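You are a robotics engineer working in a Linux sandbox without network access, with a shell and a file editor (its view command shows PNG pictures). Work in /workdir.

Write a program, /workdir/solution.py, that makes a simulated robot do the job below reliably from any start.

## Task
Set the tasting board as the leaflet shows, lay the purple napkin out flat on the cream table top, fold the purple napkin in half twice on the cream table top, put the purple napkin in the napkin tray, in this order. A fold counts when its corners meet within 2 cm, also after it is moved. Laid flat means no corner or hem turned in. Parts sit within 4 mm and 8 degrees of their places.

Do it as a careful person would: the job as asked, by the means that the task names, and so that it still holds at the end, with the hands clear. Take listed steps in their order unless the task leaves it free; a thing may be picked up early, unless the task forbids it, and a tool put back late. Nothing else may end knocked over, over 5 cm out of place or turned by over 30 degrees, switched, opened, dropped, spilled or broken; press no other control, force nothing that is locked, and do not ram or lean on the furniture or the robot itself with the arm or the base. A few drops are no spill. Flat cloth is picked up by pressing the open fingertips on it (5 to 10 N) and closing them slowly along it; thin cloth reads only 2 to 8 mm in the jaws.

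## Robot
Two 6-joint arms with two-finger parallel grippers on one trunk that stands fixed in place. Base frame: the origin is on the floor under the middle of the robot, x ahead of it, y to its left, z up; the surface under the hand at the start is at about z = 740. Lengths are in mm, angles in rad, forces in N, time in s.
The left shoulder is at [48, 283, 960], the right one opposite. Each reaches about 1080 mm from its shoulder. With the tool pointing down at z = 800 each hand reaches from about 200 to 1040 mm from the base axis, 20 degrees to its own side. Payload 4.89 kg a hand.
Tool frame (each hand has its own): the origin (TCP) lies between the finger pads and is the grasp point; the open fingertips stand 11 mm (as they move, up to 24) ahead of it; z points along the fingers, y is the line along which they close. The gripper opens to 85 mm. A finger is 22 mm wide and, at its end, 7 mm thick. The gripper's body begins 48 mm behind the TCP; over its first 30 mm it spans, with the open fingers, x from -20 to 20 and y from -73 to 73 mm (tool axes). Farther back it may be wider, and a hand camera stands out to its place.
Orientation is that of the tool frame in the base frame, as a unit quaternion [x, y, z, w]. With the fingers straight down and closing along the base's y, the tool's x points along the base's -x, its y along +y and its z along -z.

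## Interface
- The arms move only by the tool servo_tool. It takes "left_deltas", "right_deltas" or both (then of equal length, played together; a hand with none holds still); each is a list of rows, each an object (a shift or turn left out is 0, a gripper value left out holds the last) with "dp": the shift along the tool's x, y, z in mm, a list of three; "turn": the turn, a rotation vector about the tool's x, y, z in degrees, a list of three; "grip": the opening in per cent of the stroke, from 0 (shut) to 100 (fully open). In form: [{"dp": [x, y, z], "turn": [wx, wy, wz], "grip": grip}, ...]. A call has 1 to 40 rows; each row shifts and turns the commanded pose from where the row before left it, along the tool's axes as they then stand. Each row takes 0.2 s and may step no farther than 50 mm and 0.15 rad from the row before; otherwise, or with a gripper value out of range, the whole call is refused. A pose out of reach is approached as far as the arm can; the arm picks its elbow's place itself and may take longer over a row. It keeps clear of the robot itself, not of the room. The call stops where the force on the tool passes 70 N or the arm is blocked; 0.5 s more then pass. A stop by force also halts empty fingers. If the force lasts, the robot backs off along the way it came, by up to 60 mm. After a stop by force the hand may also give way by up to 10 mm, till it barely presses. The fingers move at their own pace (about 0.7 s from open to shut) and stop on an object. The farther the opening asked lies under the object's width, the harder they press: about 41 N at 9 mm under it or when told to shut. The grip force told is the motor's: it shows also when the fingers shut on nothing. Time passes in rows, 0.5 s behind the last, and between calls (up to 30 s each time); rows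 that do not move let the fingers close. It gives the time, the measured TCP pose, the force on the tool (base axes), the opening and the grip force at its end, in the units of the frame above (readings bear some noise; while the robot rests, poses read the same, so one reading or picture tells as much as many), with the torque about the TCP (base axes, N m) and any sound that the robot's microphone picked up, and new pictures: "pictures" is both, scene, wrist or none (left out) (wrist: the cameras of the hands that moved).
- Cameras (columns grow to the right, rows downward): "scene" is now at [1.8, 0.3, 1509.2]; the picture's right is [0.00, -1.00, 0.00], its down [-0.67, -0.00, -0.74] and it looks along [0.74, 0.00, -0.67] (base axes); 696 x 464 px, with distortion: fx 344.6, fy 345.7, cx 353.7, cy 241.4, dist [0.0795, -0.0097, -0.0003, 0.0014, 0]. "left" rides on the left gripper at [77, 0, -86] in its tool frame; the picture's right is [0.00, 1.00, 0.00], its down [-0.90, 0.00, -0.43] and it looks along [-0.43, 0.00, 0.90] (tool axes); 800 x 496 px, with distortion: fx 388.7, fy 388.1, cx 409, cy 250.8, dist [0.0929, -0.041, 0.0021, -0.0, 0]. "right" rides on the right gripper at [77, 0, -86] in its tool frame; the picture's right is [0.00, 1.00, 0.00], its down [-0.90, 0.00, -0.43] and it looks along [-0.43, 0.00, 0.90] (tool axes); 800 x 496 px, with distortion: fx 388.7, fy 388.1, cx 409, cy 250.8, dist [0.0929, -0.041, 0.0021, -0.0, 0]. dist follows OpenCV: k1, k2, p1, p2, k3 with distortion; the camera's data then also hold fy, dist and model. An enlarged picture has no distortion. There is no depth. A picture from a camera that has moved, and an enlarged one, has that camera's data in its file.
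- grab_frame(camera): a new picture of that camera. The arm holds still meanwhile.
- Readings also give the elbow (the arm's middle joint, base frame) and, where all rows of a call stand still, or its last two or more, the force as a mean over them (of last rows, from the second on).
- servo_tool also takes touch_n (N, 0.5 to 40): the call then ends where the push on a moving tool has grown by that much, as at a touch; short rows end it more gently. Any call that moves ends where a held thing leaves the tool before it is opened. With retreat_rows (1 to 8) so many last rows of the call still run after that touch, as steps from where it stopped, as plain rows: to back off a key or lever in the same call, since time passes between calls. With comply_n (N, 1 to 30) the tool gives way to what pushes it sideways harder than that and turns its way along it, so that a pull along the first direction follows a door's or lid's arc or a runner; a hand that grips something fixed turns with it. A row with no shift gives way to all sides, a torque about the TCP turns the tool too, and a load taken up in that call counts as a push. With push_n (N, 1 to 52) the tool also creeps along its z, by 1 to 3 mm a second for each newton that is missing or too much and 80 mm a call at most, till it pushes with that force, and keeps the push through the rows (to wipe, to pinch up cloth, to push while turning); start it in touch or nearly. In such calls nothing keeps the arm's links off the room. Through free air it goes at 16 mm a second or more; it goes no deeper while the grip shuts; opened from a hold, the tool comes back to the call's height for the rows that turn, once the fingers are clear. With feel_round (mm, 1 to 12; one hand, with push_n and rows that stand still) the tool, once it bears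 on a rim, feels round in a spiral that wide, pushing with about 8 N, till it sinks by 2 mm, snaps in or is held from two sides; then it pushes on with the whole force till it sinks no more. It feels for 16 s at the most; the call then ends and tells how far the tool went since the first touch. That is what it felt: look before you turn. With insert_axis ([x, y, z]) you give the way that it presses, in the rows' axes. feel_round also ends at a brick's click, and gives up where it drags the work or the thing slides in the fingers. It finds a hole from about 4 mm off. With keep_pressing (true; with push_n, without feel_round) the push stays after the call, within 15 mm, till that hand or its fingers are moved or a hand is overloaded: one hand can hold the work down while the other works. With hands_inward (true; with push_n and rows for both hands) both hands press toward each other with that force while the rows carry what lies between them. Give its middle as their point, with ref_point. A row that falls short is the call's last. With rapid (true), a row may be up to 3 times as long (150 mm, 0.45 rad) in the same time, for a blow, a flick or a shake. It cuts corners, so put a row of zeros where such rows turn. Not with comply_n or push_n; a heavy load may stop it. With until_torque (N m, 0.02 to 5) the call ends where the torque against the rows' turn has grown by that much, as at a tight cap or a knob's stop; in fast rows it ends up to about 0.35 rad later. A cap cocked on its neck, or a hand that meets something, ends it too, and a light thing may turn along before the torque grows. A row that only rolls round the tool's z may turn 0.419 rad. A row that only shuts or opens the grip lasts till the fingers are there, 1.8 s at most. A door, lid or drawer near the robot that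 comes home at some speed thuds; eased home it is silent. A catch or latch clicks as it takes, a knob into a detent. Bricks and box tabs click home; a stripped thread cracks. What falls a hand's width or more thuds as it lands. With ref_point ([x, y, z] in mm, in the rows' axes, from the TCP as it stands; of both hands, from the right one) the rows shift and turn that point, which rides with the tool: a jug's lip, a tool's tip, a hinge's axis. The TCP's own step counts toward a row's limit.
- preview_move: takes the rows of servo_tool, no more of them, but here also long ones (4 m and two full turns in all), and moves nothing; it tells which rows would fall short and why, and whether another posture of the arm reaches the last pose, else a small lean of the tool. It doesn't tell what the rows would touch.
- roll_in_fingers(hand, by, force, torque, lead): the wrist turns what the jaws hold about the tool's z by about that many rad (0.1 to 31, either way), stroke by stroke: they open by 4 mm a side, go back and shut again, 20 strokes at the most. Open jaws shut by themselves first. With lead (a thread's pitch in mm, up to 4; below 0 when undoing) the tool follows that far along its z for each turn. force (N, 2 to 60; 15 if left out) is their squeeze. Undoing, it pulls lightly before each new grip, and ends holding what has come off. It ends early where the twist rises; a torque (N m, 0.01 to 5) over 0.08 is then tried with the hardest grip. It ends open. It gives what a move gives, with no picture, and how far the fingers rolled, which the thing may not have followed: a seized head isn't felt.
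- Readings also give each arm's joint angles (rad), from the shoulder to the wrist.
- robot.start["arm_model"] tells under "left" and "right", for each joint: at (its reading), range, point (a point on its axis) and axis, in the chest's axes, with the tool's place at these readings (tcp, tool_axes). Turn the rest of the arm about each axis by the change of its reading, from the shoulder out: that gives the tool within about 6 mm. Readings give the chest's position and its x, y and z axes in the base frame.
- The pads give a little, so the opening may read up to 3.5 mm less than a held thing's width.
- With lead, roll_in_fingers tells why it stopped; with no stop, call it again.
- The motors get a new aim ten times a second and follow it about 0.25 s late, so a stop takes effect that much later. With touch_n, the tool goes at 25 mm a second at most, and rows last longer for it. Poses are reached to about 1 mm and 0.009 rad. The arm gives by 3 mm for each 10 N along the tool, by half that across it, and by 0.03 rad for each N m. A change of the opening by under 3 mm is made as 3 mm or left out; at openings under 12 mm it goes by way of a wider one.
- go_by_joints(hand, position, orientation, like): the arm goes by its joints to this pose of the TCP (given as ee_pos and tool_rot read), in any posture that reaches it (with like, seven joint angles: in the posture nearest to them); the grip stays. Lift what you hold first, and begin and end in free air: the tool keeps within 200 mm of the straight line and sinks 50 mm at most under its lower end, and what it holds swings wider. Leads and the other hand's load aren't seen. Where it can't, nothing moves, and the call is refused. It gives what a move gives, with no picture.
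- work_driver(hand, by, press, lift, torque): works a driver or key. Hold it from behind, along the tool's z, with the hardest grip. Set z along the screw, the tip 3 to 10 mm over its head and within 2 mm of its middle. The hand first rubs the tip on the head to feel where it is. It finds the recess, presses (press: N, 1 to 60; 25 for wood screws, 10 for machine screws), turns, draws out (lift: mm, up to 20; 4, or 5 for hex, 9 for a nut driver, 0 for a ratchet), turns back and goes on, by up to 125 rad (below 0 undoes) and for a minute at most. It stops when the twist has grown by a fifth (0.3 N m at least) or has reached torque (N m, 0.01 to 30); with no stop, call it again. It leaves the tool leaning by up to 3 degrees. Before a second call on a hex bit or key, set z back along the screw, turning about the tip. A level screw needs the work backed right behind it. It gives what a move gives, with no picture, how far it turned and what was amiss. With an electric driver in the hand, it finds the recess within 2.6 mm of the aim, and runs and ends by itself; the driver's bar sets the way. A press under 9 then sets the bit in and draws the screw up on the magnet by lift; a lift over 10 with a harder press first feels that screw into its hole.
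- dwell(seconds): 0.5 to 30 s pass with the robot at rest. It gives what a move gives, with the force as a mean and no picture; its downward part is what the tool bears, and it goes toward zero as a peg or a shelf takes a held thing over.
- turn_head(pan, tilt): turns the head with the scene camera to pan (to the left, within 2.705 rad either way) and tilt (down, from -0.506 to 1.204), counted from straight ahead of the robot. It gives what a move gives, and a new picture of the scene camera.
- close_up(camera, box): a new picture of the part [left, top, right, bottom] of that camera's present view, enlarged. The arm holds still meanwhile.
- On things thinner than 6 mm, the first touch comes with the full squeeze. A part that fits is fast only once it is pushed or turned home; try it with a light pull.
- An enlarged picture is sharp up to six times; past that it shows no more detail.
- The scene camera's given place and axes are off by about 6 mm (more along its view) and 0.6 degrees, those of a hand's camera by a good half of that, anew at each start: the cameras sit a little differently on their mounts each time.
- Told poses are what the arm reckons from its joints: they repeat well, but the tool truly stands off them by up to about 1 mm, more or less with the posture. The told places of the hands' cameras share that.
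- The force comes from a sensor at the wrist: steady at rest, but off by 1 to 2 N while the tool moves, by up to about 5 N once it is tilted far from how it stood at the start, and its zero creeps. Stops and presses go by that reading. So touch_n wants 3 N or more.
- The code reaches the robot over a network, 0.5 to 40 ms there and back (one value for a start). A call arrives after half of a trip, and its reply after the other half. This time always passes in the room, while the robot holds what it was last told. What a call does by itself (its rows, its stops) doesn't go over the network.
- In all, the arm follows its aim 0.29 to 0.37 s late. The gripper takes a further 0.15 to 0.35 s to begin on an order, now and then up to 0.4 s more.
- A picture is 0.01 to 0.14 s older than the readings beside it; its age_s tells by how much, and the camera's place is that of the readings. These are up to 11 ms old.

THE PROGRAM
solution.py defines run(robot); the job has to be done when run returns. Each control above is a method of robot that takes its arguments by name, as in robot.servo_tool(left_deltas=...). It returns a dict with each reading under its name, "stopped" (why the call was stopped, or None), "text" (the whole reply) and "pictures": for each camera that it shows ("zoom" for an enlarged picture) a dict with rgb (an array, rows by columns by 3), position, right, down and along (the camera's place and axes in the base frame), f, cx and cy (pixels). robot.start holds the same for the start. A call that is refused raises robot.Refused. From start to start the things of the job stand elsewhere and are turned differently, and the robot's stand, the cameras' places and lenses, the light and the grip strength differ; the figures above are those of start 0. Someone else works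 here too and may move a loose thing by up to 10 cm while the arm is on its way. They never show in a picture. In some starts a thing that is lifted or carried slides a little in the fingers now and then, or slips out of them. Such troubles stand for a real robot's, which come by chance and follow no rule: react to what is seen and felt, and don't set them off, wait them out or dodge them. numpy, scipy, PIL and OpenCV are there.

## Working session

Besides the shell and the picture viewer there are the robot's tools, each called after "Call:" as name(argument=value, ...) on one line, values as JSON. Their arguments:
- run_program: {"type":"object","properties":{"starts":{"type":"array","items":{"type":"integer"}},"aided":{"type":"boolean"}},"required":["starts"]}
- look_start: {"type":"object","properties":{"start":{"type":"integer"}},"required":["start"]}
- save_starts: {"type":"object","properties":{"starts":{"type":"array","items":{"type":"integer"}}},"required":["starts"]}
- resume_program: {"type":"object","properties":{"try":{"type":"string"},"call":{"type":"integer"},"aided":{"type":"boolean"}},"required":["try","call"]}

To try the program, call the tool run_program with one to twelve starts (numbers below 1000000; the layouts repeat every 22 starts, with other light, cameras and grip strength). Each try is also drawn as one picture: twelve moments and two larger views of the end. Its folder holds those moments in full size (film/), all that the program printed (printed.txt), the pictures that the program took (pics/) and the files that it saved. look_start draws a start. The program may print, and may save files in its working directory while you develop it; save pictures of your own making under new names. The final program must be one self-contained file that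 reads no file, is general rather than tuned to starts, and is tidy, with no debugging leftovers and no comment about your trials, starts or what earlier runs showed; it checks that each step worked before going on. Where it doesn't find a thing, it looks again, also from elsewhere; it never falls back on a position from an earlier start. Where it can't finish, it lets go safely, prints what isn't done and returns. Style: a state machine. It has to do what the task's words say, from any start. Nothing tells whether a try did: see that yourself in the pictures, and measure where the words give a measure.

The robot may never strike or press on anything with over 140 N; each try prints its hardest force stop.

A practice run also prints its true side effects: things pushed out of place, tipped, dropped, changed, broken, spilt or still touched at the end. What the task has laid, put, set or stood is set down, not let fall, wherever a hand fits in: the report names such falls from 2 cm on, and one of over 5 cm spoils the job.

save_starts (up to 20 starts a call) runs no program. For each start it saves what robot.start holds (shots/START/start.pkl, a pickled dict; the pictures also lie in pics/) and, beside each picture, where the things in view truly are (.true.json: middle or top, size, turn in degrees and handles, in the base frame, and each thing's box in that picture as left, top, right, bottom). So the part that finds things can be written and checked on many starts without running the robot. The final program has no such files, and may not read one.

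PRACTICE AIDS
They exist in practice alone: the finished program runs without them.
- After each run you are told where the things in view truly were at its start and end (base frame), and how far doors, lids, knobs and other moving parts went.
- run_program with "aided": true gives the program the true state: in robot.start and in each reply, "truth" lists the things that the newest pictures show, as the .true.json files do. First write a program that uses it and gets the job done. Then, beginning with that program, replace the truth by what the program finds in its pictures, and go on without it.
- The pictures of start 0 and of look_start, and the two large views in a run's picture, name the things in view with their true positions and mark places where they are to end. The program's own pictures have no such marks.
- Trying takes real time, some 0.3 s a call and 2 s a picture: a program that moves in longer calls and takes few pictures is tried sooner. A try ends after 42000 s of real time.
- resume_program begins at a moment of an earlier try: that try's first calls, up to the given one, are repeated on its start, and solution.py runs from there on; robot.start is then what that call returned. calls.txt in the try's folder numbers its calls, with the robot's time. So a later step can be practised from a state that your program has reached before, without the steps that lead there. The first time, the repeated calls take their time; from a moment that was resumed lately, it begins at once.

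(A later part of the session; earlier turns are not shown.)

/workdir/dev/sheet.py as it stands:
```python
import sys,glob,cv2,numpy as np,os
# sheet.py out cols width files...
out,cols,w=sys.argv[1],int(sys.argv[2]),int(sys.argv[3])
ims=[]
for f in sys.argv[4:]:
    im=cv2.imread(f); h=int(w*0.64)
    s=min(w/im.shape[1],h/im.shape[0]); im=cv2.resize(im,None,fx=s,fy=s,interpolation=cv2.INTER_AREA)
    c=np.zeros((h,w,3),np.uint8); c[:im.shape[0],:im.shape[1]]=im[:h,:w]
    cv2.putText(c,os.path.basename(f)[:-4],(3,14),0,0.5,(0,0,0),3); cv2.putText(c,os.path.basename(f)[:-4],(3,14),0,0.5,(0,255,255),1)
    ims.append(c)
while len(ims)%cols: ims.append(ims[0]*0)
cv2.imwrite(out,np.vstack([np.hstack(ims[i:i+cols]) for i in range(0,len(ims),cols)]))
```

```bash
cd /workdir; python3 dev/sheet.py pics/s94.png 3 640 runs/024_start94/pics/361_left.png runs/024_start94/pics/366_left.png runs/024_start94/pics/352_left.png; cat src/b_see.py; sed -n '/^def find_tray/,/^def /p' src/c_find.py
```

```text
# ------------------------------------------------------------------ seeing

HUES = {"purple": (28, 75, 0.2), "blue": (100, 150, 0.35), "green": (-158, -108, 0.24),
        "yellow": (-97, -72, 0.45), "wood": (-68, -41, 0.25), "brown": (-44, -14, 0.18),
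        "red": (-22, 8, 0.55)}            # hue from, hue to, least saturation
CELL = 4.0
GRID = np.stack(np.meshgrid(np.arange(500, 1200, CELL), np.arange(-860, 860, CELL), indexing="ij"), -1)
Fit = namedtuple("Fit", "pose support count")


class View:
    """A picture with its camera. Colours are taken relative to the cream table top."""

    def __init__(self, picture, shift=0.0):
        self.origin = np.array(picture["position"], float) + shift
        self.axes = np.array([picture["right"], picture["down"], picture["along"]], float)
        self.focal = np.array([picture["f"], picture.get("fy", picture["f"])], float)
        self.middle = np.array([picture["cx"], picture["cy"]], float)
        self.lens = np.array(picture.get("dist", np.zeros(5)), float)
        raw = np.asarray(picture["rgb"], np.float32)
        self.rgb = cv2.GaussianBlur(raw / self.cream(raw), (0, 0), 0.7)
        red, green, blue = cv2.split(np.log(self.rgb + 0.02))
        self.hue = np.degrees(np.arctan2(blue - green, red - green))
        self.saturation = np.hypot(blue - green, red - green)
        self.light, self.peak = self.rgb.min(2), self.rgb.max(2)
        self.hidden = self.robot_parts()

    def robot_parts(self):
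        """Mask of what is dark grey and reaches into the picture from its border."""
        grey = np.uint8((self.peak < 0.42) & (self.saturation < 0.24))
        _, labels = cv2.connectedComponents(cv2.morphologyEx(grey, cv2.MORPH_OPEN, np.ones((7, 7))))
        border = np.r_[labels[0], labels[-1], labels[:, 0], labels[:, -1]]
        parts = cv2.dilate(np.uint8(np.isin(labels, border[border > 0])), np.ones((9, 9)))
        return parts | cv2.dilate(parts, np.ones((31, 31))) & (self.saturation < 0.4) & (self.peak < 0.72) & (self.hue > 70)

    @staticmethod
    def cream(raw):
        pixels = raw[::3, ::3].reshape(-1, 3) + 1
        red, green, blue = pixels.T
        pale = pixels[(green > 90) & (abs(red / green - 1.1) < 0.14) & (abs(blue / green - 0.86) < 0.14)]
        if len(pale) < 200:
            return np.float32([210, 195, 165])
        low, high = np.percentile(pale[:, 1], [40, 80])
        return np.median(pale[(pale[:, 1] >= low) & (pale[:, 1] <= high)], 0)

    def pixels(self, points):
        seen = (np.asarray(points, float) - self.origin) @ self.axes.T
        x, y = (np.clip(seen[..., i] / np.maximum(seen[..., 2], 1), -1.7, 1.7) for i in (0, 1))
        k1, k2, p1, p2, k3 = self.lens
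        r2 = np.minimum(x * x + y * y, 3)
        gain = 1 + k1 * r2 + k2 * r2 ** 2 + k3 * r2 ** 3
        return self.middle + self.focal * np.stack([x * gain + 2 * p1 * x * y + p2 * (r2 + 2 * x * x),
                                                    y * gain + 2 * p2 * x * y + p1 * (r2 + 2 * y * y)], -1)

    def rays(self, pixels):
        bent = (np.asarray(pixels, float).reshape(-1, 1, 2) - self.middle) / self.focal
        return unit(raised(cv2.undistortPoints(bent, np.eye(3), self.lens).reshape(-1, 2), 1.0) @ self.axes)

    def points(self, pixels, z):
        """Where the rays through these pixels reach the height z."""
        rays = self.rays(pixels)
        return self.origin + rays * ((z - self.origin[2]) / rays[:, 2])[:, None]

    @staticmethod
    def read(image, pixels, outside=0.0):
        """Values of an image at a 2-D array of pixel places."""
        return cv2.remap(np.float32(image), np.float32(pixels), None, cv2.INTER_LINEAR, borderValue=outside)

    def visible(self, pixels):
        return self.read(self.hidden, pixels, 1.0) < 0.01

    def hide(self, points):
        """Leave the outline of these 3-D points out of all later searches."""
        hull = cv2.convexHull(np.int32(self.pixels(points)))
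        cv2.fillConvexPoly(self.hidden, hull, 1)
        cv2.polylines(self.hidden, [hull], True, 1, 7)

    def mask(self, name):
        if name == "cream":
            return (self.saturation < 0.17) & (self.light > 0.55)
        low, high, least = HUES[name]
        found = (self.hue > low) & (self.hue < high) & (self.saturation > least)
        if name == "red":
            return found & ((self.peak > 0.5) | (self.saturation > 1))
        if name == "blue":
            return found & (self.light < 0.5)
        return found & (self.peak < 0.62) if name == "brown" else found

    def shows(self, name, points, slack):
        """The share of these 3-D points that have the colour within so many mm of them."""
        size = 2 * int(slack * self.focal[0] / length(points.mean(0) - self.origin)) + 1
        pixels = self.pixels(points)[None]
        visible = self.visible(pixels)
        return self.read(cv2.dilate(np.uint8(self.mask(name)), np.ones((size, size))), pixels)[visible].sum() / max(visible.sum(), 1)


def evidence(views, name, points, miss=-1):
    """For a 2-D array of 3-D points: 1 where the views show the colour, miss where not, 0 unseen."""
    votes = seen = 0.0
    for view in views:
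        pixels = view.pixels(points)
        visible = view.visible(pixels)
        votes = votes + visible * (miss + (1 - miss) * view.read(view.mask(name), pixels))
        seen = seen + visible
    return np.float32(votes / np.maximum(seen, 1))


def best_match(chart, size, yaws, margin=16):
    """Score and pose of the rectangle that the chart's evidence fills best and exceeds least."""
    half = int(length(np.array(size)) / 2 + margin) // int(CELL) + 1
    cells = CELL * np.moveaxis(np.mgrid[-half:half + 1, -half:half + 1], 0, -1)
    matches = []
    for yaw in yaws:
        away = gap(cells, np.array([0, 0, yaw]), size)
        inside, around = away < 0, (away > 4) & (away < 4 + margin)
        kernel = np.float32(inside / inside.sum() - 0.5 * around / around.sum())
        score = cv2.filter2D(chart, -1, kernel, borderType=cv2.BORDER_CONSTANT)
        matches.append((score.max(), np.r_[GRID.reshape(-1, 2)[score.argmax()], yaw]))
    return max(matches, key=lambda match: match[0])


def edge_offsets(view, points, tangents, span):
    """Search across an outline for the step from dark inside to light outside.

    Gives the outline's normals in the picture, the offsets of the steps in pixels, the pixels
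    per mm, which points are in view and which of them have a step.
    """
    pixels = view.pixels(points)
    normals = unit(view.pixels(points + tangents) - pixels)[:, ::-1] * [1, -1]
    scale = view.focal[0] / np.maximum((points - view.origin) @ view.axes[2], 1)
    far = int(min(span * scale.max(), 40)) + 4
    steps = np.arange(-far, far + 0.1, 0.5)
    lines = pixels[:, None] + steps[:, None] * normals[:, None]
    profile = view.read(view.light, lines)
    rise = (profile[:, 4:] - profile[:, :-4]) * view.visible(lines[:, 2:-2])
    steps = steps[2:-2]
    near = np.exp(-0.5 * (steps / (span * scale[:, None] + 1)) ** 2)
    rows, best = np.arange(len(points)), np.clip((rise * near).argmax(1), 1, len(steps) - 2)
    before, peak, after = (rise[rows, best + i] for i in (-1, 0, 1))
    offsets = steps[best] + np.clip(0.25 * (after - before) / np.maximum(2 * peak - before - after, 1e-6), -1, 1)
    visible = view.visible(pixels[None])[0]
    return normals, offsets, scale, visible, visible & (peak > 0.035)


def silhouette(view, shape, step):
    """Points and tangents along the edges that bound a convex 3-D shape in a view."""
    seen = (shape - view.origin) @ view.axes.T
    hull = shape[cv2.convexHull(np.float32(1000 * seen[:, :2] / np.maximum(seen[:, 2:], 1)),
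                                returnPoints=False).ravel()]
    points, tangents = [], []
    for a, b in zip(hull, np.roll(hull, -1, 0)):
        count = int(length(b - a) / step) + 1
        points.append(a + (b - a) * (np.arange(count)[:, None] + 0.5) / count)
        tangents.append(np.tile(unit(b - a), (count, 1)))
    return np.vstack(points), np.vstack(tangents)


def fit(views, shapes, pose, spans=(12, 8, 4, 2, 1.5), free=(1, 1, 0, 1), step=4.0):
    """Move a thing, made of convex shapes darker than their surround, onto its edges in the views.

    free tells which of x, y, z and yaw may change; a change of z comes back as a fourth value.
    """
    state, free = np.array([pose[0], pose[1], 0, pose[2]], float), np.array(free, bool)
    support = count = 0
    for span in spans:
        slopes, misses, count = [], [], 0
        for view in views:
            parts = [silhouette(view, placed(shape, state[[0, 1, 3]]) + [0, 0, state[2]], step) for shape in shapes]
            points, tangents = (np.vstack(part) for part in zip(*parts))
            normals, offsets, scale, visible, found = edge_offsets(view, points, tangents, span)
            swing = np.radians(1) * raised(turned(points[:, :2] - state[:2], 90), 0)
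            moves = [view.pixels(points + move) - view.pixels(points) for move in (*np.eye(3), swing)]
            slopes.append(((np.stack(moves, 1) * normals[:, None]).sum(-1) / scale[:, None])[found])
            misses.append((offsets / scale)[found])
            count += visible.sum()
        slopes, misses, change = np.vstack(slopes)[:, free], np.concatenate(misses), np.zeros(free.sum())
        for tolerance in np.geomspace(span, span / 4, 6):
            weighted = slopes.T / (1 + ((misses - slopes @ change) / tolerance) ** 2) ** 2
            change = np.linalg.solve(weighted @ slopes + 0.3 * np.eye(len(change)), weighted @ misses)
        state[free] += change
        support = (abs(misses - slopes @ change) < (1.2 if len(views) == 1 else 3.5)).sum() / max(count, 1)
    return Fit(state[[0, 1, 3, 2]] if free[2] else state[[0, 1, 3]], support, count)
def find_tray(views, table):
    score, pose = best_match(table_chart(views, "brown", TRAY_TOP - 8, table), TRAY_SIZE, range(0, 90, 4))
    log('trayscore',score) #DBG
    return fit(views, [TRAY_SHAPE], pose).pose if score > 0.5 else None


def fit_holder(views, pose):[ WARN:0@0.008] global loadsave.cpp:275 findDecoder imread_('runs/024_start94/pics/361_left.png'): can't open/read file: check file path/integrity
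Traceback (most recent call last):
  File "/workdir/dev/sheet.py", line 7, in <module>
    s=min(w/im.shape[1],h/im.shape[0]); im=cv2.resize(im,None,fx=s,fy=s,interpolation=cv2.INTER_AREA)
            ^^^^^^^^
AttributeError: 'NoneType' object has no attribute 'shape'
```

View /workdir/pics/s94.png

```text
The path /workdir/pics/s94.png does not exist. Please provide a valid path.
```

```bash
cd /workdir; ls; wc -l src/*; cat dev/build.sh
```

```text
__pycache__
dev
pics
runs
shots
solution.py
src
src_024
start0
  112 src/a_head.py
  184 src/b_see.py
  211 src/c_find.py
  120 src/c_look.py
  184 src/d_arm.py
   59 src/e_plan.py
  538 src/f_job.py
  356 src/g_cloth.py
   42 src/z_run.py
 1806 total
#!/bin/bash
# build.sh [experiment files...] ; no argument: the final program
cd /workdir
if [ $# -eq 0 ]; then cat src/*.py | grep -v '#DBG' > solution.py; else cat src/*.py dev/dbg.py "$@" > solution.py; fi
python3 -m py_compile solution.py && wc -l solution.py
```

```bash
cd /workdir; cat src/g_cloth.py
```

```text
# ------------------------------------------------------------------ handling cloth

class Fingers:
    """What the hands do with cloth. Where both hands are named, they work together.

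    Cloth is moved over the table under the fingertips, and picked up where it overhangs the table's edge.
    """

    TIP_BACK = 3.0                        # the fingertips shut this far in front of the table's edge

    def __init__(self, arms):
        self.arms = arms

    def shove(self, paths, opening, push=9):
        """Press the fingertips on the cloth at the first pose of each path and slide it through the others."""
        arms, z = self.arms, TABLE + 10 - TIP_AHEAD + fingers_ahead(opening)
        arms.travel({hand: path[0].at(z=z + 30) for hand, path in paths.items()}, grip=opening)
        arms.follow({hand: [path[0].at(z=z)] for hand, path in paths.items()}, step=12)
        arms.servo({hand: [{}] * 4 for hand in paths}, push_n=push)
        arms.sunk = dict.fromkeys(HANDS, 0.0)
        arms.follow({hand: [pose.at(z=arms.pose(hand).tip[2]) for pose in path[1:] + path[-1:]]
                     for hand, path in paths.items()}, step=12, push_n=push)
        self.rise(paths)

    def rise(self, hands):
        """Lift the hands off the cloth; a stop as the cloth leaves the fingertips is no reason to stay."""
        for _ in range(3):
            poses = {hand: self.arms.pose(hand) for hand in hands}
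            if self.arms.follow({hand: [pose.at(z=pose.tip[2] + up) for up in (12, 60)] for hand, pose in poses.items()}, step=20):
                return

    def scoop(self, front, ys, top):
        """Take the overhanging cloth between a finger that rises from below and one that stays at the height top."""
        def pose(hand, x, z, opening):
            lean = 65 - max(SIDE[hand] * ys[hand] - 240, 0) / 10
            return hand_pose(np.array([front + x + np.cos(np.radians(lean)) * opening / 2, ys[hand]]),
                             TABLE + z + np.sin(np.radians(lean)) * opening / 2, -90 * SIDE[hand], (lean, 0))

        def go(way, opening, step):
            return self.arms.follow({hand: [pose(hand, x, z, opening) for x, z in way] for hand in ys}, step, opening)

        wide, narrow, x = top - TABLE + 32, max(top - TABLE + 4, 14), -self.TIP_BACK
        self.arms.travel({hand: pose(hand, -10, 110, wide) for hand in ys}, grip=wide)
        go([(-52, 30), (-48, -32), (-16, -32)], wide, 35)
        go([(x - 1, -32)], wide, 6)
        for z, share in ((-20, 0.3), (-10, 0.7), (-1, 1.0)):
            go([(x - 1, z)], wide + (narrow - wide) * share, 5)
        go([(x, 4)] * 5, 0, 5)
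        for _ in range(2):
            if max(self.arms.width(hand) for hand in ys) > 8:
                self.arms.servo({hand: [{"grip": 0}] for hand in ys})
        return self.holding(ys)

    def holding(self, hands):
        return all(0.8 < self.arms.width(hand) < 9 for hand in hands)

    def lead(self, paths, step):
        """Move the held cloth; tells whether every hand still has it."""
        paths = {hand: [within_reach(hand, pose) for pose in path] for hand, path in paths.items()}
        return self.arms.follow(paths, step) and self.holding(paths)

    def let_go(self, hands, way, sweep=12):
        """Open the fingers and draw them off the cloth's edge, which they brush out along the way."""
        poses = {hand: self.arms.pose(hand) for hand in hands}

        def drawn(steps):
            return {hand: [within_reach(hand, pose.at(pose.tip[:2] + way * ahead, pose.tip[2] + up)) for ahead, up in steps]
                    for hand, pose in poses.items()}

        self.arms.follow(drawn([(8, 2)] * 4), grip=22)
        self.arms.follow(drawn([(8 + sweep, 3), (22 + sweep, 30), (22 + sweep, 75)]), step=10)


def work_place(front, lane):
    """The part of the table over which the napkin is spread, turned and folded."""
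    return Block(np.array([front + 160, lane, 0]), (320, 290), 22, TABLE)


def room_beside(place, pose, size):
    return gap(placed(traced(rectangle(size), 10), pose), place.pose, place.size).min() - place.radius


def plan_room(scene):
    """The y of the napkin's work place, and the shift that takes the empty sign holder out of it."""
    front, options = scene.table[0] - TABLE_SIZE[0] / 2, []
    shifts = sorted((np.array([x, y, 0.0]) for x, y in product(range(0, 61, 20), range(0, -241, -10))), key=length)
    outline = raised(placed(traced(rectangle(HOLDER_SIZE), 15), scene.holder), TABLE)
    others = scene.blocks("holder", "napkin")
    shifts = [shift for shift in shifts if not shift.any() or (
        min(clearance(outline + shift * share, others) for share in (0.5, 1)) > 8
        and gap(outline + shift, scene.table, TABLE_SIZE).max() < -10
        and overreach("right", hand_pose(scene.holder + shift, TABLE + 45)) < -15)]
    for lane in range(-170, 171, 5):
        place = work_place(front, lane)
        room = min(room_beside(place, scene.tray, TRAY_SIZE), room_beside(place, scene.board, BOARD_SIZE) - 40)
        shift = min(shifts, key=lambda shift: length(shift) + 50 * max(8 - room_beside(place, scene.holder + shift, HOLDER_SIZE), 0))
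        room = min(room, room_beside(place, scene.holder + shift, HOLDER_SIZE))
        options.append((0.2 * abs(lane) + 0.3 * length(shift) + 40 * shift.any() + 50 * max(4 - room, 0) - min(room, 25), lane, shift))
    return min(options, key=lambda option: option[0])[1:]


class NapkinWork:
    """The states that spread, fold and stow the napkin. Each returns the next state."""

    OVERHANG, INSET = 22.0, 17.0          # of the edge that is picked up; of the fingers from its ends
    HALF = NAPKIN / 2

    def make_room(self):
        self.count("make room for the napkin", 6)
        scene = self.scene
        scene.lane, shift = plan_room(scene)
        log("LANE", scene.lane, shift) #DBG
        if shift.any() and room_beside(work_place(scene.table[0] - TABLE_SIZE[0] / 2, scene.lane), scene.holder, HOLDER_SIZE) < 2:
            if self.holder_home is None:
                self.holder_home = scene.holder
            self.move_holder(scene.holder + shift)
            return self.make_room
        self.arms.park("right")
        scene.see_front()
        return self.inspect

    def move_holder(self, goal):
        """Slide the empty sign holder by its rails, and see where it has come to."""
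        arms, scene = self.arms, self.scene
        arms.park("left")
        arms.travel({"right": within_reach("right", hand_pose(scene.holder[:2], TABLE + 160))}, grip=STROKE)
        if scene.see_holder("right"):
            start = scene.holder
            grip = self.best_grip(start[:2], HOLDER_FLOOR + 2, [nearest(start[2], -90), nearest(start[2], 90)], 36, "holder")
            arms.travel({"right": grip.at(z=grip.tip[2] + 20)}, grip=36)
            if arms.move("right", grip, touch_n=6):
                arms.grip("right", 0)
            if arms.holds("right", 11, 21):
                turn = wrap(goal[2] - start[2], 180)
                self.lead([within_reach("right", hand_pose(goal[:2], grip.tip[2], grip.yaw + turn, turned(grip.lean, turn)))], 12)
                scene.holder = goal
            self.let_go(36, 25)
            arms.travel({"right": within_reach("right", hand_pose(scene.holder[:2], TABLE + 160))}, grip=STROKE)
            if scene.see_holder("right"):
                return
        scene.survey()

    # -- spreading

    def inspect(self):
        """See how the napkin lies, and choose what brings it nearer to lying flat."""
        self.count("lay the napkin flat", 10)
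        self.done -= {SPREAD, FOLD}
        self.outline = self.scene.see_napkin()
        self.sheet, hem = four_sided(self.outline), near_hem(self.outline)
        log("SHEET", self.sheet.depths, self.sheet.widths, self.sheet.lack, self.sheet.bulge, "hem", hem[0], hem[-1], len(hem)) #DBG
        if self.outline[:, 0].min() < self.scene.front + 2:
            return self.draw_back
        if self.sheet.misfit(NAPKIN, NAPKIN) < 12 and self.sheet.lack < 9 and self.sheet.bulge < 10:
            self.done.add(SPREAD)
            return self.fold_once
        chord = hem[0] - hem[-1]
        if chord[1] > NAPKIN - 14 - 25 * max(self.tries["straighten"] - 1, 0) and abs(chord[0]) < 50:
            return self.lay_out
        return self.straighten_hem

    def draw_back(self):
        """Draw cloth that hangs over the edge back onto the table."""
        inner = cv2.minAreaRect(np.float32(self.outline))
        sheet, shift = self.sheet, np.array([35.0, 0])
        if sheet.widths.min() > 250 and sheet.depths.min() > 200:
            shift[0] = np.clip(self.scene.front + NAPKIN + 12 - sheet.far[:, 0].min(), 15, 70)
            self.slide(sheet, shift, 0.0, lead=-55)
        else:
            pose = hand_pose(np.maximum(inner[0], [self.scene.front + 40, -np.inf]), TABLE, -90)
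            self.fingers.shove({"left": [pose, pose.at(pose.tip[:2] + shift)]}, 50)
        return self.inspect

    def straighten_hem(self):
        """Draw the two near corners apart and toward the table's edge."""
        self.tries["straighten"] += 1
        scene, hem = self.scene, near_hem(self.outline)
        left, right = (tip + 13 * inward(self.outline, tip) for tip in hem[[0, -1]])
        middle, spacing, turn = (left + right) / 2, length(left - right), heading(left - right) - 90
        paths = {hand: [] for hand in HANDS}
        for share, hand in product(np.linspace(0, 1, 7), HANDS):
            early, late = min(2 * share, 1), share ** 2
            centre = middle + (np.array([scene.front + 36, scene.lane]) - middle) * [late, early]
            place = centre + turned(LEFT, turn * (1 - late)) * SIDE[hand] * (spacing + (NAPKIN - 10 - spacing) * early) / 2
            place[0] = max(place[0], scene.front + (20 if share else 0))
            paths[hand].append(hand_pose(place, TABLE, turn * (1 - late) - 90 * SIDE[hand]))
        self.fingers.shove(paths, VARIANT["open"], VARIANT["push"])
        return self.inspect

    def lay_out(self):
        """Lift the napkin by its near hem and draw it over the table's edge until it lies spread."""
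        self.tries["straighten"] = 0
        scene, fingers, hem = self.scene, self.fingers, near_hem(self.outline)
        half = min(length(hem[0] - hem[-1]), NAPKIN) / 2 - VARIANT["inset"]
        spots = {"left": hem[int(VARIANT["inset"])], "right": hem[-int(VARIANT["inset"])]}
        ys = {hand: scene.lane + SIDE[hand] * half for hand in HANDS}
        fingers.shove({hand: [hand_pose(place + [48, -8 * SIDE[hand]], TABLE, -90 * SIDE[hand])
                              for place in (spots[hand], np.array([scene.front - self.OVERHANG - 2, ys[hand]]))]
                       for hand in HANDS}, VARIANT["open"])
        held = fingers.scoop(scene.front, ys, TABLE + 8)
        debug_hands("scooped") #DBG
        if not held:
            return self.put_down
        end = NAPKIN + 12 - self.OVERHANG + fingers.TIP_BACK
        for way, step in ((((-3, 40, 60), (0, 170, 30), (-15, 325, 0), (-45, 325, 0), (-45, 140, 0)), 30),
                          (((30, 60, -10), (end - 40, 22, -10), (end, 6, -10)), 18)):
            if not fingers.lead({hand: [hand_pose((scene.front + x, ys[hand]), TABLE + z, -90 * SIDE[hand], (lean, 0))
                                        for x, z, lean in way] for hand in HANDS}, step):
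                return self.put_down
            debug_hands("lay") #DBG
        fingers.let_go(HANDS, AHEAD, VARIANT["sweep"])
        return self.inspect

    def put_down(self):
        """A hand has missed or lost the cloth: lay what is still held on the table and start anew."""
        arms, scene = self.arms, self.scene
        poses = {hand: arms.pose(hand) for hand in HANDS}
        if max(pose.tip[2] for pose in poses.values()) < TABLE + 15:
            self.fingers.let_go(HANDS, -AHEAD)
            return self.inspect
        holders = [hand for hand in HANDS if self.fingers.holding([hand])]
        arms.park(*(hand for hand in HANDS if hand not in holders))
        if holders:
            self.fingers.lead({hand: [hand_pose((scene.front + x, poses[hand].tip[1]), z, poses[hand].yaw)
                                      for x, z in ((150, max(poses[hand].tip[2], TABLE + 150)), (300, TABLE + 10))]
                               for hand in holders}, 18)
            self.fingers.let_go(holders, AHEAD)
        return self.inspect

    # -- folding

    def slide(self, sheet, shift, turn, lead=0.0):
        """Move the napkin as a whole: turn it about its middle and shift it."""
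        across, deep = unit(sheet.near[0] - sheet.near[1]), unit(sheet.far.mean(0) - sheet.near.mean(0))
        if max(sheet.widths.mean(), sheet.depths.mean()) < 220:
            holds = {"left": hand_pose(sheet.centre, TABLE, heading(deep))}
        else:
            way = across if sheet.widths.mean() > 220 else deep
            holds = {hand: hand_pose(sheet.centre - lead * deep + SIDE[hand] * 95 * way, TABLE, heading(way) - 90 - 90 * SIDE[hand])
                     for hand in HANDS}
        shares = np.linspace(0, 1, int(abs(turn) / 10) + 2)
        self.fingers.shove({hand: [hand_pose(sheet.centre + shift * share + turned(pose.tip[:2] - sheet.centre, turn * share),
                                             TABLE, pose.yaw + turn * share) for share in shares]
                            for hand, pose in holds.items()}, 70)

    def bring_to_edge(self, overhang):
        """Slide the napkin until its near side overhangs the table's edge; gives it as it then lies, or None."""
        scene, sheet = self.scene, self.sheet
        depths, width = sheet.depths, sheet.widths.mean()
        for _ in range(5):
            turn = 90 - heading(sheet.near[0] - sheet.near[1])
            middle = sheet.centre + turned(sheet.near.mean(0) - sheet.centre, turn)
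            shift = np.array([scene.front - overhang, scene.lane]) - middle
            log("EDGE", shift, turn) #DBG
            if abs(sheet.near[:, 0] - scene.front + overhang).max() < 4.5 and abs(shift[1]) < 15:
                return sheet
            self.slide(sheet, shift + 2 * unit(shift), turn, 55 * (min(width, depths.mean()) > 220))
            seen = four_sided(scene.see_napkin())
            if abs(seen.widths[0] - width) > 20 or abs(seen.depths - depths).max() > 45:
                return None
            near = seen.far + unit(seen.near - seen.far) * depths[:, None]
            sheet = seen._replace(corners=np.array([seen.far[0], *near, seen.far[1]]))
        return None

    ARC = ((0.05, 0.09), (0.25, 0.36), (0.45, 0.45), (0.62, 0.38), (0.74, 0.28), (0.88, 0.135), (0.97, 0.045), (1.0, 0.0))

    def fold(self, layers):
        """Lay the near side onto the far side; tells whether the hands got it there."""
        scene, fingers = self.scene, self.fingers
        sheet = self.bring_to_edge(self.OVERHANG)
        if sheet is None:
            return False
        half = max(sheet.widths[1] / 2 - self.INSET, 58)
        ys = {hand: sheet.near[:, 1].mean() + SIDE[hand] * half for hand in HANDS}
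        held = fingers.scoop(scene.front, ys, TABLE + 2 + 4 * layers)
        debug_hands("scooped") #DBG
        paths = {}
        for hand, near, far in zip(HANDS, sheet.near, sheet.far):
            start = self.arms.pose(hand)
            way = far + (start.tip[:2] - near) * [-1, 1] + [VARIANT["lead"], 0] - start.tip[:2]
            paths[hand] = [hand_pose(start.tip[:2] + way * share, TABLE + 2 + 4 * layers + way[0] * height, start.yaw,
                                     start.lean + (np.array([-15, 0]) - start.lean) * min(share / 0.74, 1))
                           for share, height in self.ARC]
        if not (held and fingers.lead(paths, 16)):
            return False
        debug_hands("over") #DBG
        fingers.let_go(HANDS, AHEAD, 0)
        return True

    def fold_once(self):
        self.count("fold the napkin", 6)
        if not self.fold(1):
            return self.put_down
        sheet = self.sheet = four_sided(self.scene.see_napkin())
        log("STRIP", sheet.depths, sheet.widths, sheet.lack, sheet.bulge) #DBG
        if sheet.misfit(self.HALF, NAPKIN) > 25:
            raise Stuck("the first fold is askew")
        return self.turn_strip

    def turn_strip(self):
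        scene, sheet = self.scene, self.sheet
        self.slide(sheet, np.array([scene.front + self.HALF + 18, scene.lane]) - sheet.centre, -heading(sheet.near[0] - sheet.near[1]))
        sheet = self.sheet = four_sided(scene.see_napkin())
        log("TURNED", sheet.depths, sheet.widths, sheet.lack, sheet.bulge) #DBG
        return self.fold_again

    def fold_again(self):
        if not self.fold(2):
            raise Stuck("the second fold has failed")
        sheet = self.sheet = four_sided(self.scene.see_napkin())
        log("QUARTER", sheet.depths, sheet.widths, sheet.lack, sheet.bulge) #DBG
        if sheet.misfit(self.HALF, self.HALF) > 25:
            raise Stuck("the second fold is askew")
        self.done.add(FOLD)
        return self.stow

    # -- into the tray

    def stow(self):
        """Carry the folded napkin by its last crease and lay it in the tray."""
        self.count("put the napkin in the tray", 4)
        arms, scene, fingers = self.arms, self.scene, self.fingers
        sheet = self.bring_to_edge(self.OVERHANG + 6)
        if sheet is None or not fingers.scoop(scene.front, {"left": sheet.near[:, 1].mean()}, TABLE + 25):
            raise Stuck("the folded napkin cannot be picked up")

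        def over_tray(ahead, z, lean):
            way = nearest(scene.tray[2], 180, 90)
            return hand_pose(scene.tray[:2] + along(way) * ahead, TRAY_FLOOR + z, way - 270, -lean * along(way))

        start = arms.pose("left")
        lift = [hand_pose(start.tip[:2] + [x, 0], TABLE + z, -90, (lean, 0)) for x, z, lean in ((25, 50, 55), (90, 160, 20), (100, 190, 10))]
        held = fingers.lead({"left": lift + [over_tray(0, 190, 10)]}, 18)
        log("TRAY", scene.see_tray("left"), scene.tray) #DBG
        way = ((-150, 185, 10), (-150, 120, 15), (-85, 55, 25), (0, 30, 30), (50, 9, 30))
        if not (held and fingers.lead({"left": [over_tray(*step) for step in way]}, 14)):
            raise Stuck("the folded napkin has slipped")
        fingers.let_go(["left"], along(nearest(scene.tray[2], 180, 90)), 8)
        return self.check_tray

    def check_tray(self):
        scene = self.scene
        outline = scene.see_napkin(scene.tray[:2], TRAY_FLOOR + 5)
        sheet = four_sided(outline)
        log("STOWED", sheet.depths, sheet.widths, sheet.lack, sheet.bulge, local(sheet.centre, scene.tray), gap(outline, scene.tray, TRAY_SIZE).max()) #DBG
        self.done.add(STOW)
        return self.tidy_up

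    def tidy_up(self):
        if self.holder_home is not None and length(self.scene.holder[:2] - self.holder_home[:2]) > 15:
            self.count("put the sign holder back", 4)
            self.move_holder(self.holder_home)
            return self.tidy_up
        return None
```

```bash
cd /workdir; cat src/a_head.py src/d_arm.py src/z_run.py
```

```text
"""Set the tasting board, then spread, fold and stow the purple napkin.

Lengths are in mm and angles in degrees. A flat pose is (x, y, yaw) in the base frame.
"""
from collections import Counter, namedtuple
from itertools import permutations, product

import cv2
import numpy as np
from scipy.ndimage import gaussian_filter1d
from scipy.spatial.transform import Rotation

HANDS = ("left", "right")
SIDE = {"left": 1, "right": -1}
COLOURS = ("green", "blue", "yellow", "red")
AHEAD, LEFT = np.array([1.0, 0.0]), np.array([0.0, 1.0])

TABLE = 740.0
TABLE_SIZE = (580.0, 1340.0)
BOARD_SIZE, BOARD_TOP, SEAT_DEPTH = (300.0, 90.0), TABLE + 22, 10.0
SEATS = (-112.5, -37.5, 37.5, 112.5)      # along the board, from the left with its slots at the back
WELL_LINE, SLOT_LINE = -12.0, 33.4        # across the board
SLOT_SIZE = (42.0, 6.0)
HOLDER_SIZE, HOLDER_FLOOR = (240.0, 50.0), TABLE + 8
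SIGN_SIZE, SIGN_HEIGHT = (40.0, 5.0), 60.0
CUP_RADIUS, CUP_HEIGHT = 24.0, 38.0
TRAY_SIZE, TRAY_FLOOR, TRAY_TOP = (210.0, 210.0), TABLE + 5, TABLE + 20
NAPKIN = 290.0

STEPS = SET, SPREAD, FOLD, STOW = ("set the tasting board", "lay the napkin flat", "fold the napkin twice",
                                   "put the napkin in the tray")


class Stuck(Exception):
    """A step cannot be done."""


# ------------------------------------------------------------------ plane geometry

def length(v):
    return np.linalg.norm(v, axis=-1)


def unit(v):
    return np.asarray(v, float) / (length(v)[..., None] + 1e-9)


def heading(v):
    v = np.asarray(v, float)
    return np.degrees(np.arctan2(v[..., 1], v[..., 0]))


def along(angle):
    return np.stack([np.cos(np.radians(angle)), np.sin(np.radians(angle))], -1)


def wrap(angle, period=360):
    return (angle + period / 2) % period - period / 2


def nearest(angle, wish, period=180):
    """The equivalent of the angle that lies nearest to the wished one."""
    return wish + wrap(angle - wish, period)


def turned(points, angle):
    """Points (2-D or 3-D) turned about the vertical."""
    out = np.array(points, float)
    c, s = along(angle)
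    out[..., :2] = out[..., :2] @ np.array([[c, s], [-s, c]])
    return out


def placed(points, pose):
    """Points of a thing's own frame in the base frame."""
    out = turned(points, pose[2])
    out[..., :2] += pose[:2]
    return out


def local(points, pose):
    return turned(np.asarray(points, float)[..., :2] - pose[:2], -pose[2])


def raised(points, z):
    points = np.asarray(points, float)[..., :2]
    return np.concatenate([points, np.broadcast_to(z, points.shape[:-1])[..., None]], -1)


def rectangle(size, centre=(0, 0)):
    return np.array([[1, 1], [-1, 1], [-1, -1], [1, -1]]) * np.array(size) / 2 + centre


def circle(radius, centre=(0, 0)):
    return radius * along(np.arange(0, 360, 15)) + centre


def prism(outline, low, high):
    return np.vstack([raised(outline, low), raised(outline, high)])


def traced(outline, step):
    """Evenly spaced points along a closed outline."""
    ends = np.roll(outline, -1, 0)
    return np.vstack([np.linspace(a, b, int(length(b - a) / step) + 1, endpoint=False)
                      for a, b in zip(outline, ends)])


def gap(points, pose, size):
    """Distance of points from a rectangle; negative inside it."""
    over = np.abs(local(points, pose)) - np.array(size) / 2
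    return length(np.maximum(over, 0)) + np.minimum(over.max(-1), 0)


# ------------------------------------------------------------------ the arms

SHOULDERS = {"left": np.array([60.0, 420.0]), "right": np.array([60.0, -420.0])}
SHOULDER_HEIGHT, ARM_LENGTH, WRIST_OFFSET, WRIST_LINK, TOOL_LENGTH = 960.0, 810.0, 134.0, 100.0, 266.0
TIP_AHEAD, STROKE = 24.0, 85.0
FREE_HEIGHT = TABLE + 130                 # fingertips pass over everything at this height
DOWN = Rotation.from_quat([0, 1, 0, 0])
Block = namedtuple("Block", "pose size radius top")


class Pose(namedtuple("Pose", "tip yaw lean")):
    """A hand: the place of its shut fingertips, its turn, and how its fingers lean from straight down.

    At yaw 0 the fingers close along y and the camera is on the robot's side.
    """

    @property
    def rotation(self):
        lean = Rotation.from_rotvec(np.radians([self.lean[1], -self.lean[0], 0]))
        return lean * Rotation.from_euler("z", self.yaw, degrees=True) * DOWN

    @property
    def axis(self):
        tilt = np.radians(length(self.lean))
        return np.r_[np.sin(tilt) * unit(self.lean), -np.cos(tilt)]

    def at(self, place=None, z=None):
        return self._replace(tip=raised(self.tip if place is None else place, self.tip[2] if z is None else z))

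    def toward(self, other, share):
        return Pose(*(a + (b - a) * share for a, b in zip(self, other)))


def hand_pose(place, z, yaw=0.0, lean=(0, 0)):
    return Pose(raised(place, z), float(yaw), np.array(lean, float))


def overreach(hand, pose):
    """By how much a pose lies beyond the arm's reach; negative within it."""
    wrist = pose.tip - TOOL_LENGTH * pose.axis
    out = wrist[:2] - SHOULDERS[hand]
    span = np.sqrt(max(out @ out - WRIST_OFFSET ** 2, 1.0))
    plane = heading(out) + SIDE[hand] * np.degrees(np.arctan2(WRIST_OFFSET, span))
    link = WRIST_LINK * unit([-pose.axis[2], pose.axis[:2] @ along(plane)])
    return length(np.array([span, wrist[2] - SHOULDER_HEIGHT]) - link) - ARM_LENGTH


def within_reach(hand, pose):
    """The pose, leaning outward as far as the arm needs to get there."""
    outward = unit(pose.tip[:2] - SHOULDERS[hand])
    for tilt in range(0, 46):
        leaning = pose._replace(lean=pose.lean + tilt * outward)
        if overreach(hand, leaning) < -6:
            break
    return leaning


def fingers_ahead(opening):
    """How far the fingertips stand ahead of the tool's origin; they draw back as they open."""
    return 10.5 + 57 * (np.sqrt(1 - ((opening / 2 - 5) / 57) ** 2) - 0.755)


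def hand_points(pose, opening):
    """Points on the underside of the fingers, the gripper's body and its camera."""
    half, tip = opening / 2, fingers_ahead(opening)
    rings = ((11, half, tip), (11, half + 8, tip), (11, half + 13, tip - 18), (14, half + 24, tip - 40),
             (20, 0, -48), (20, 37, -48), (20, 73, -48))
    points = [(x * wide, y * out, z) for wide, out, z in rings for x in (-1, 0, 1) for y in (-1, 1)]
    points += [(x, y, -68) for x in (55, 100) for y in (-25, 25)]
    return pose.tip + pose.rotation.apply(np.array(points) - [0, 0, TIP_AHEAD])


def clearance(points, blocks):
    """Least sideways distance of 3-D points from the blocks that reach up to them."""
    least = np.inf
    for block in blocks:
        low = points[points[:, 2] < block.top + 4]
        if len(low):
            least = min(least, gap(low, block.pose, block.size).min() - block.radius)
    return least


def other(hand):
    return HANDS[1 - HANDS.index(hand)]


class Arms:
    """Moves the hands along paths of Poses and takes pictures."""

    def __init__(self, robot):
        self.robot, self.reading = robot, robot.start
        self.sunk = dict.fromkeys(HANDS, 0.0)
        self.mount = {hand: np.zeros(3) for hand in HANDS}

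    def pose(self, hand):
        rotation = Rotation.from_quat(self.reading[hand + "_tool_rot"])
        axis = rotation.apply([0, 0, 1])
        tip = np.array(self.reading[hand + "_ee_pos"]) + TIP_AHEAD * axis
        lean = np.degrees(np.arccos(np.clip(-axis[2], -1, 1))) * unit(axis[:2])
        yaw = np.degrees((Pose(tip, 0, lean).rotation.inv() * rotation).as_rotvec()[2])
        return Pose(tip, nearest(-yaw, heading(tip[:2] - SHOULDERS[hand]), 360), lean)

    def width(self, hand):
        return self.reading[hand + "_grip_width"]

    def holds(self, hand, least, most):
        return least < self.width(hand) < most and self.reading[hand + "_grasp_force"] > 3

    def servo(self, rows, **options):
        """Play rows of the tool's own steps; tells whether they ran to their end."""
        self.reading = self.robot.servo_tool(**{hand + "_deltas": rows[hand] for hand in rows}, **options)
        for hand in rows:
            self.sunk[hand] = 0.3 * options.get("push_n", 0)
        return not self.reading["stopped"]

    def follow(self, paths, step=48.0, grip=None, **options):
        """Lead each hand through its Poses, the hands in time with each other."""
        now = {hand: self.pose(hand) for hand in paths}
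        now = {hand: pose._replace(tip=pose.tip + self.sunk[hand] * pose.axis) for hand, pose in now.items()}
        rows = {hand: [] for hand in paths}
        for goals in zip(*paths.values()):
            legs = {hand: (now[hand], goal) for hand, goal in zip(paths, goals)}
            turns = {hand: abs(b.yaw - a.yaw) + length(b.lean - a.lean) for hand, (a, b) in legs.items()}
            count = int(max(max(length(b.tip - a.tip) / min(step, 45), turns[hand] / 8)
                            for hand, (a, b) in legs.items())) + 1
            for i, (hand, (a, b)) in product(range(count), legs.items()):
                before, after = now[hand], a.toward(b, (i + 1) / count)
                shift = after.tip - before.tip - TIP_AHEAD * (after.axis - before.axis)
                rows[hand].append({"dp": before.rotation.inv().apply(shift).tolist(),
                                   "turn": np.degrees((before.rotation.inv() * after.rotation).as_rotvec()).tolist(),
                                   **({} if grip is None else {"grip": 100 * grip / STROKE})})
                now[hand] = after
        total = len(rows[next(iter(rows))])
        return all(self.servo({hand: rows[hand][i:i + 40] for hand in rows}, **options) for i in range(0, total, 40))

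    def move(self, hand, *poses, **options):
        return self.follow({hand: poses}, **options)

    def settle(self, hand, pose, slack=1.8):
        """Take out what is left of the way to a pose."""
        now = self.pose(hand)
        if length(now.tip - pose.tip) > slack or abs(now.yaw - pose.yaw) + length(now.lean - pose.lean) > 1:
            self.move(hand, pose, step=10)

    def travel(self, goals, height=FREE_HEIGHT, **options):
        """Take each hand up, over and down to its pose."""
        def high(hand, pose):
            return within_reach(hand, pose.at(z=max(pose.tip[2], height)))

        return self.follow({hand: [high(hand, self.pose(hand)), high(hand, goal), goal]
                            for hand, goal in goals.items()}, **options)

    @staticmethod
    def home(hand):
        return hand_pose((560, SIDE[hand] * 470), TABLE + 260)

    def park(self, *hands):
        away = {hand: self.home(hand) for hand in hands if length(self.pose(hand).tip - self.home(hand).tip) > 10}
        if away:
            self.travel(away)

    def grip(self, hand, opening):
        self.servo({hand: [{"grip": 100 * opening / STROKE}]})

    def view(self, hand, picture):
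        return View(picture, self.pose(hand).rotation.apply(self.mount[hand]))

    def picture(self, camera):
        if camera == "scene":
            return self.robot.grab_frame(camera=camera)["pictures"][camera]
        self.servo({camera: [{}]}, pictures="wrist")
        return self.reading["pictures"][camera]

    def look(self, hand):
        return self.view(hand, self.picture(hand))

    def enlarged(self, camera, view, pixels, margin):
        """A close-up of the part of a camera's view that holds these pixels."""
        size = np.array(view.light.shape[::-1])
        box = np.r_[np.clip(pixels.min(0) - margin, 0, size - 20), np.clip(pixels.max(0) + margin, 20, size)]
        picture = self.robot.close_up(camera=camera, box=[int(value) for value in box])["pictures"]["zoom"]
        return View(picture) if camera == "scene" else self.view(camera, picture)


class Job(BoardWork, NapkinWork):
    """The state machine's memory."""

    def __init__(self, robot):
        self.arms = Arms(robot)
        self.scene, self.fingers = Scene(self.arms), Fingers(self.arms)
        self.orders = self.outline = self.sheet = self.holder_home = None
        self.done, self.tries, self.failed_holds = set(), Counter(), []

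    def count(self, aim, most):
        """Count a try at something, and give up after too many."""
        self.tries[aim] += 1
        if self.tries[aim] > most:
            raise Stuck("could not " + aim)

    def withdraw(self):
        """Set down whatever is held, and take the hands out of the way."""
        arms = self.arms
        for hand in HANDS:
            if arms.holds(hand, 0.8, STROKE):
                now = arms.pose(hand)
                arms.move(hand, now.at(z=TABLE + 6), touch_n=5)
                self.let_go(min(arms.width(hand) + 20, STROKE), 50, hand)
        arms.park(*HANDS)


def run(robot):
    job = Job(robot)
    state = job.survey
    state = debug_start(job, state) #DBG
    try:
        while state:
            log("STATE", state.__name__) #DBG
            state = state()
    except (Stuck, robot.Refused) as reason:
        print("Stopped:", reason)
    job.withdraw()
    undone = [step for step in STEPS if step not in job.done]
    print("Not done: " + "; ".join(undone) if undone else "All done.")
    debug_end(job) #DBG
```

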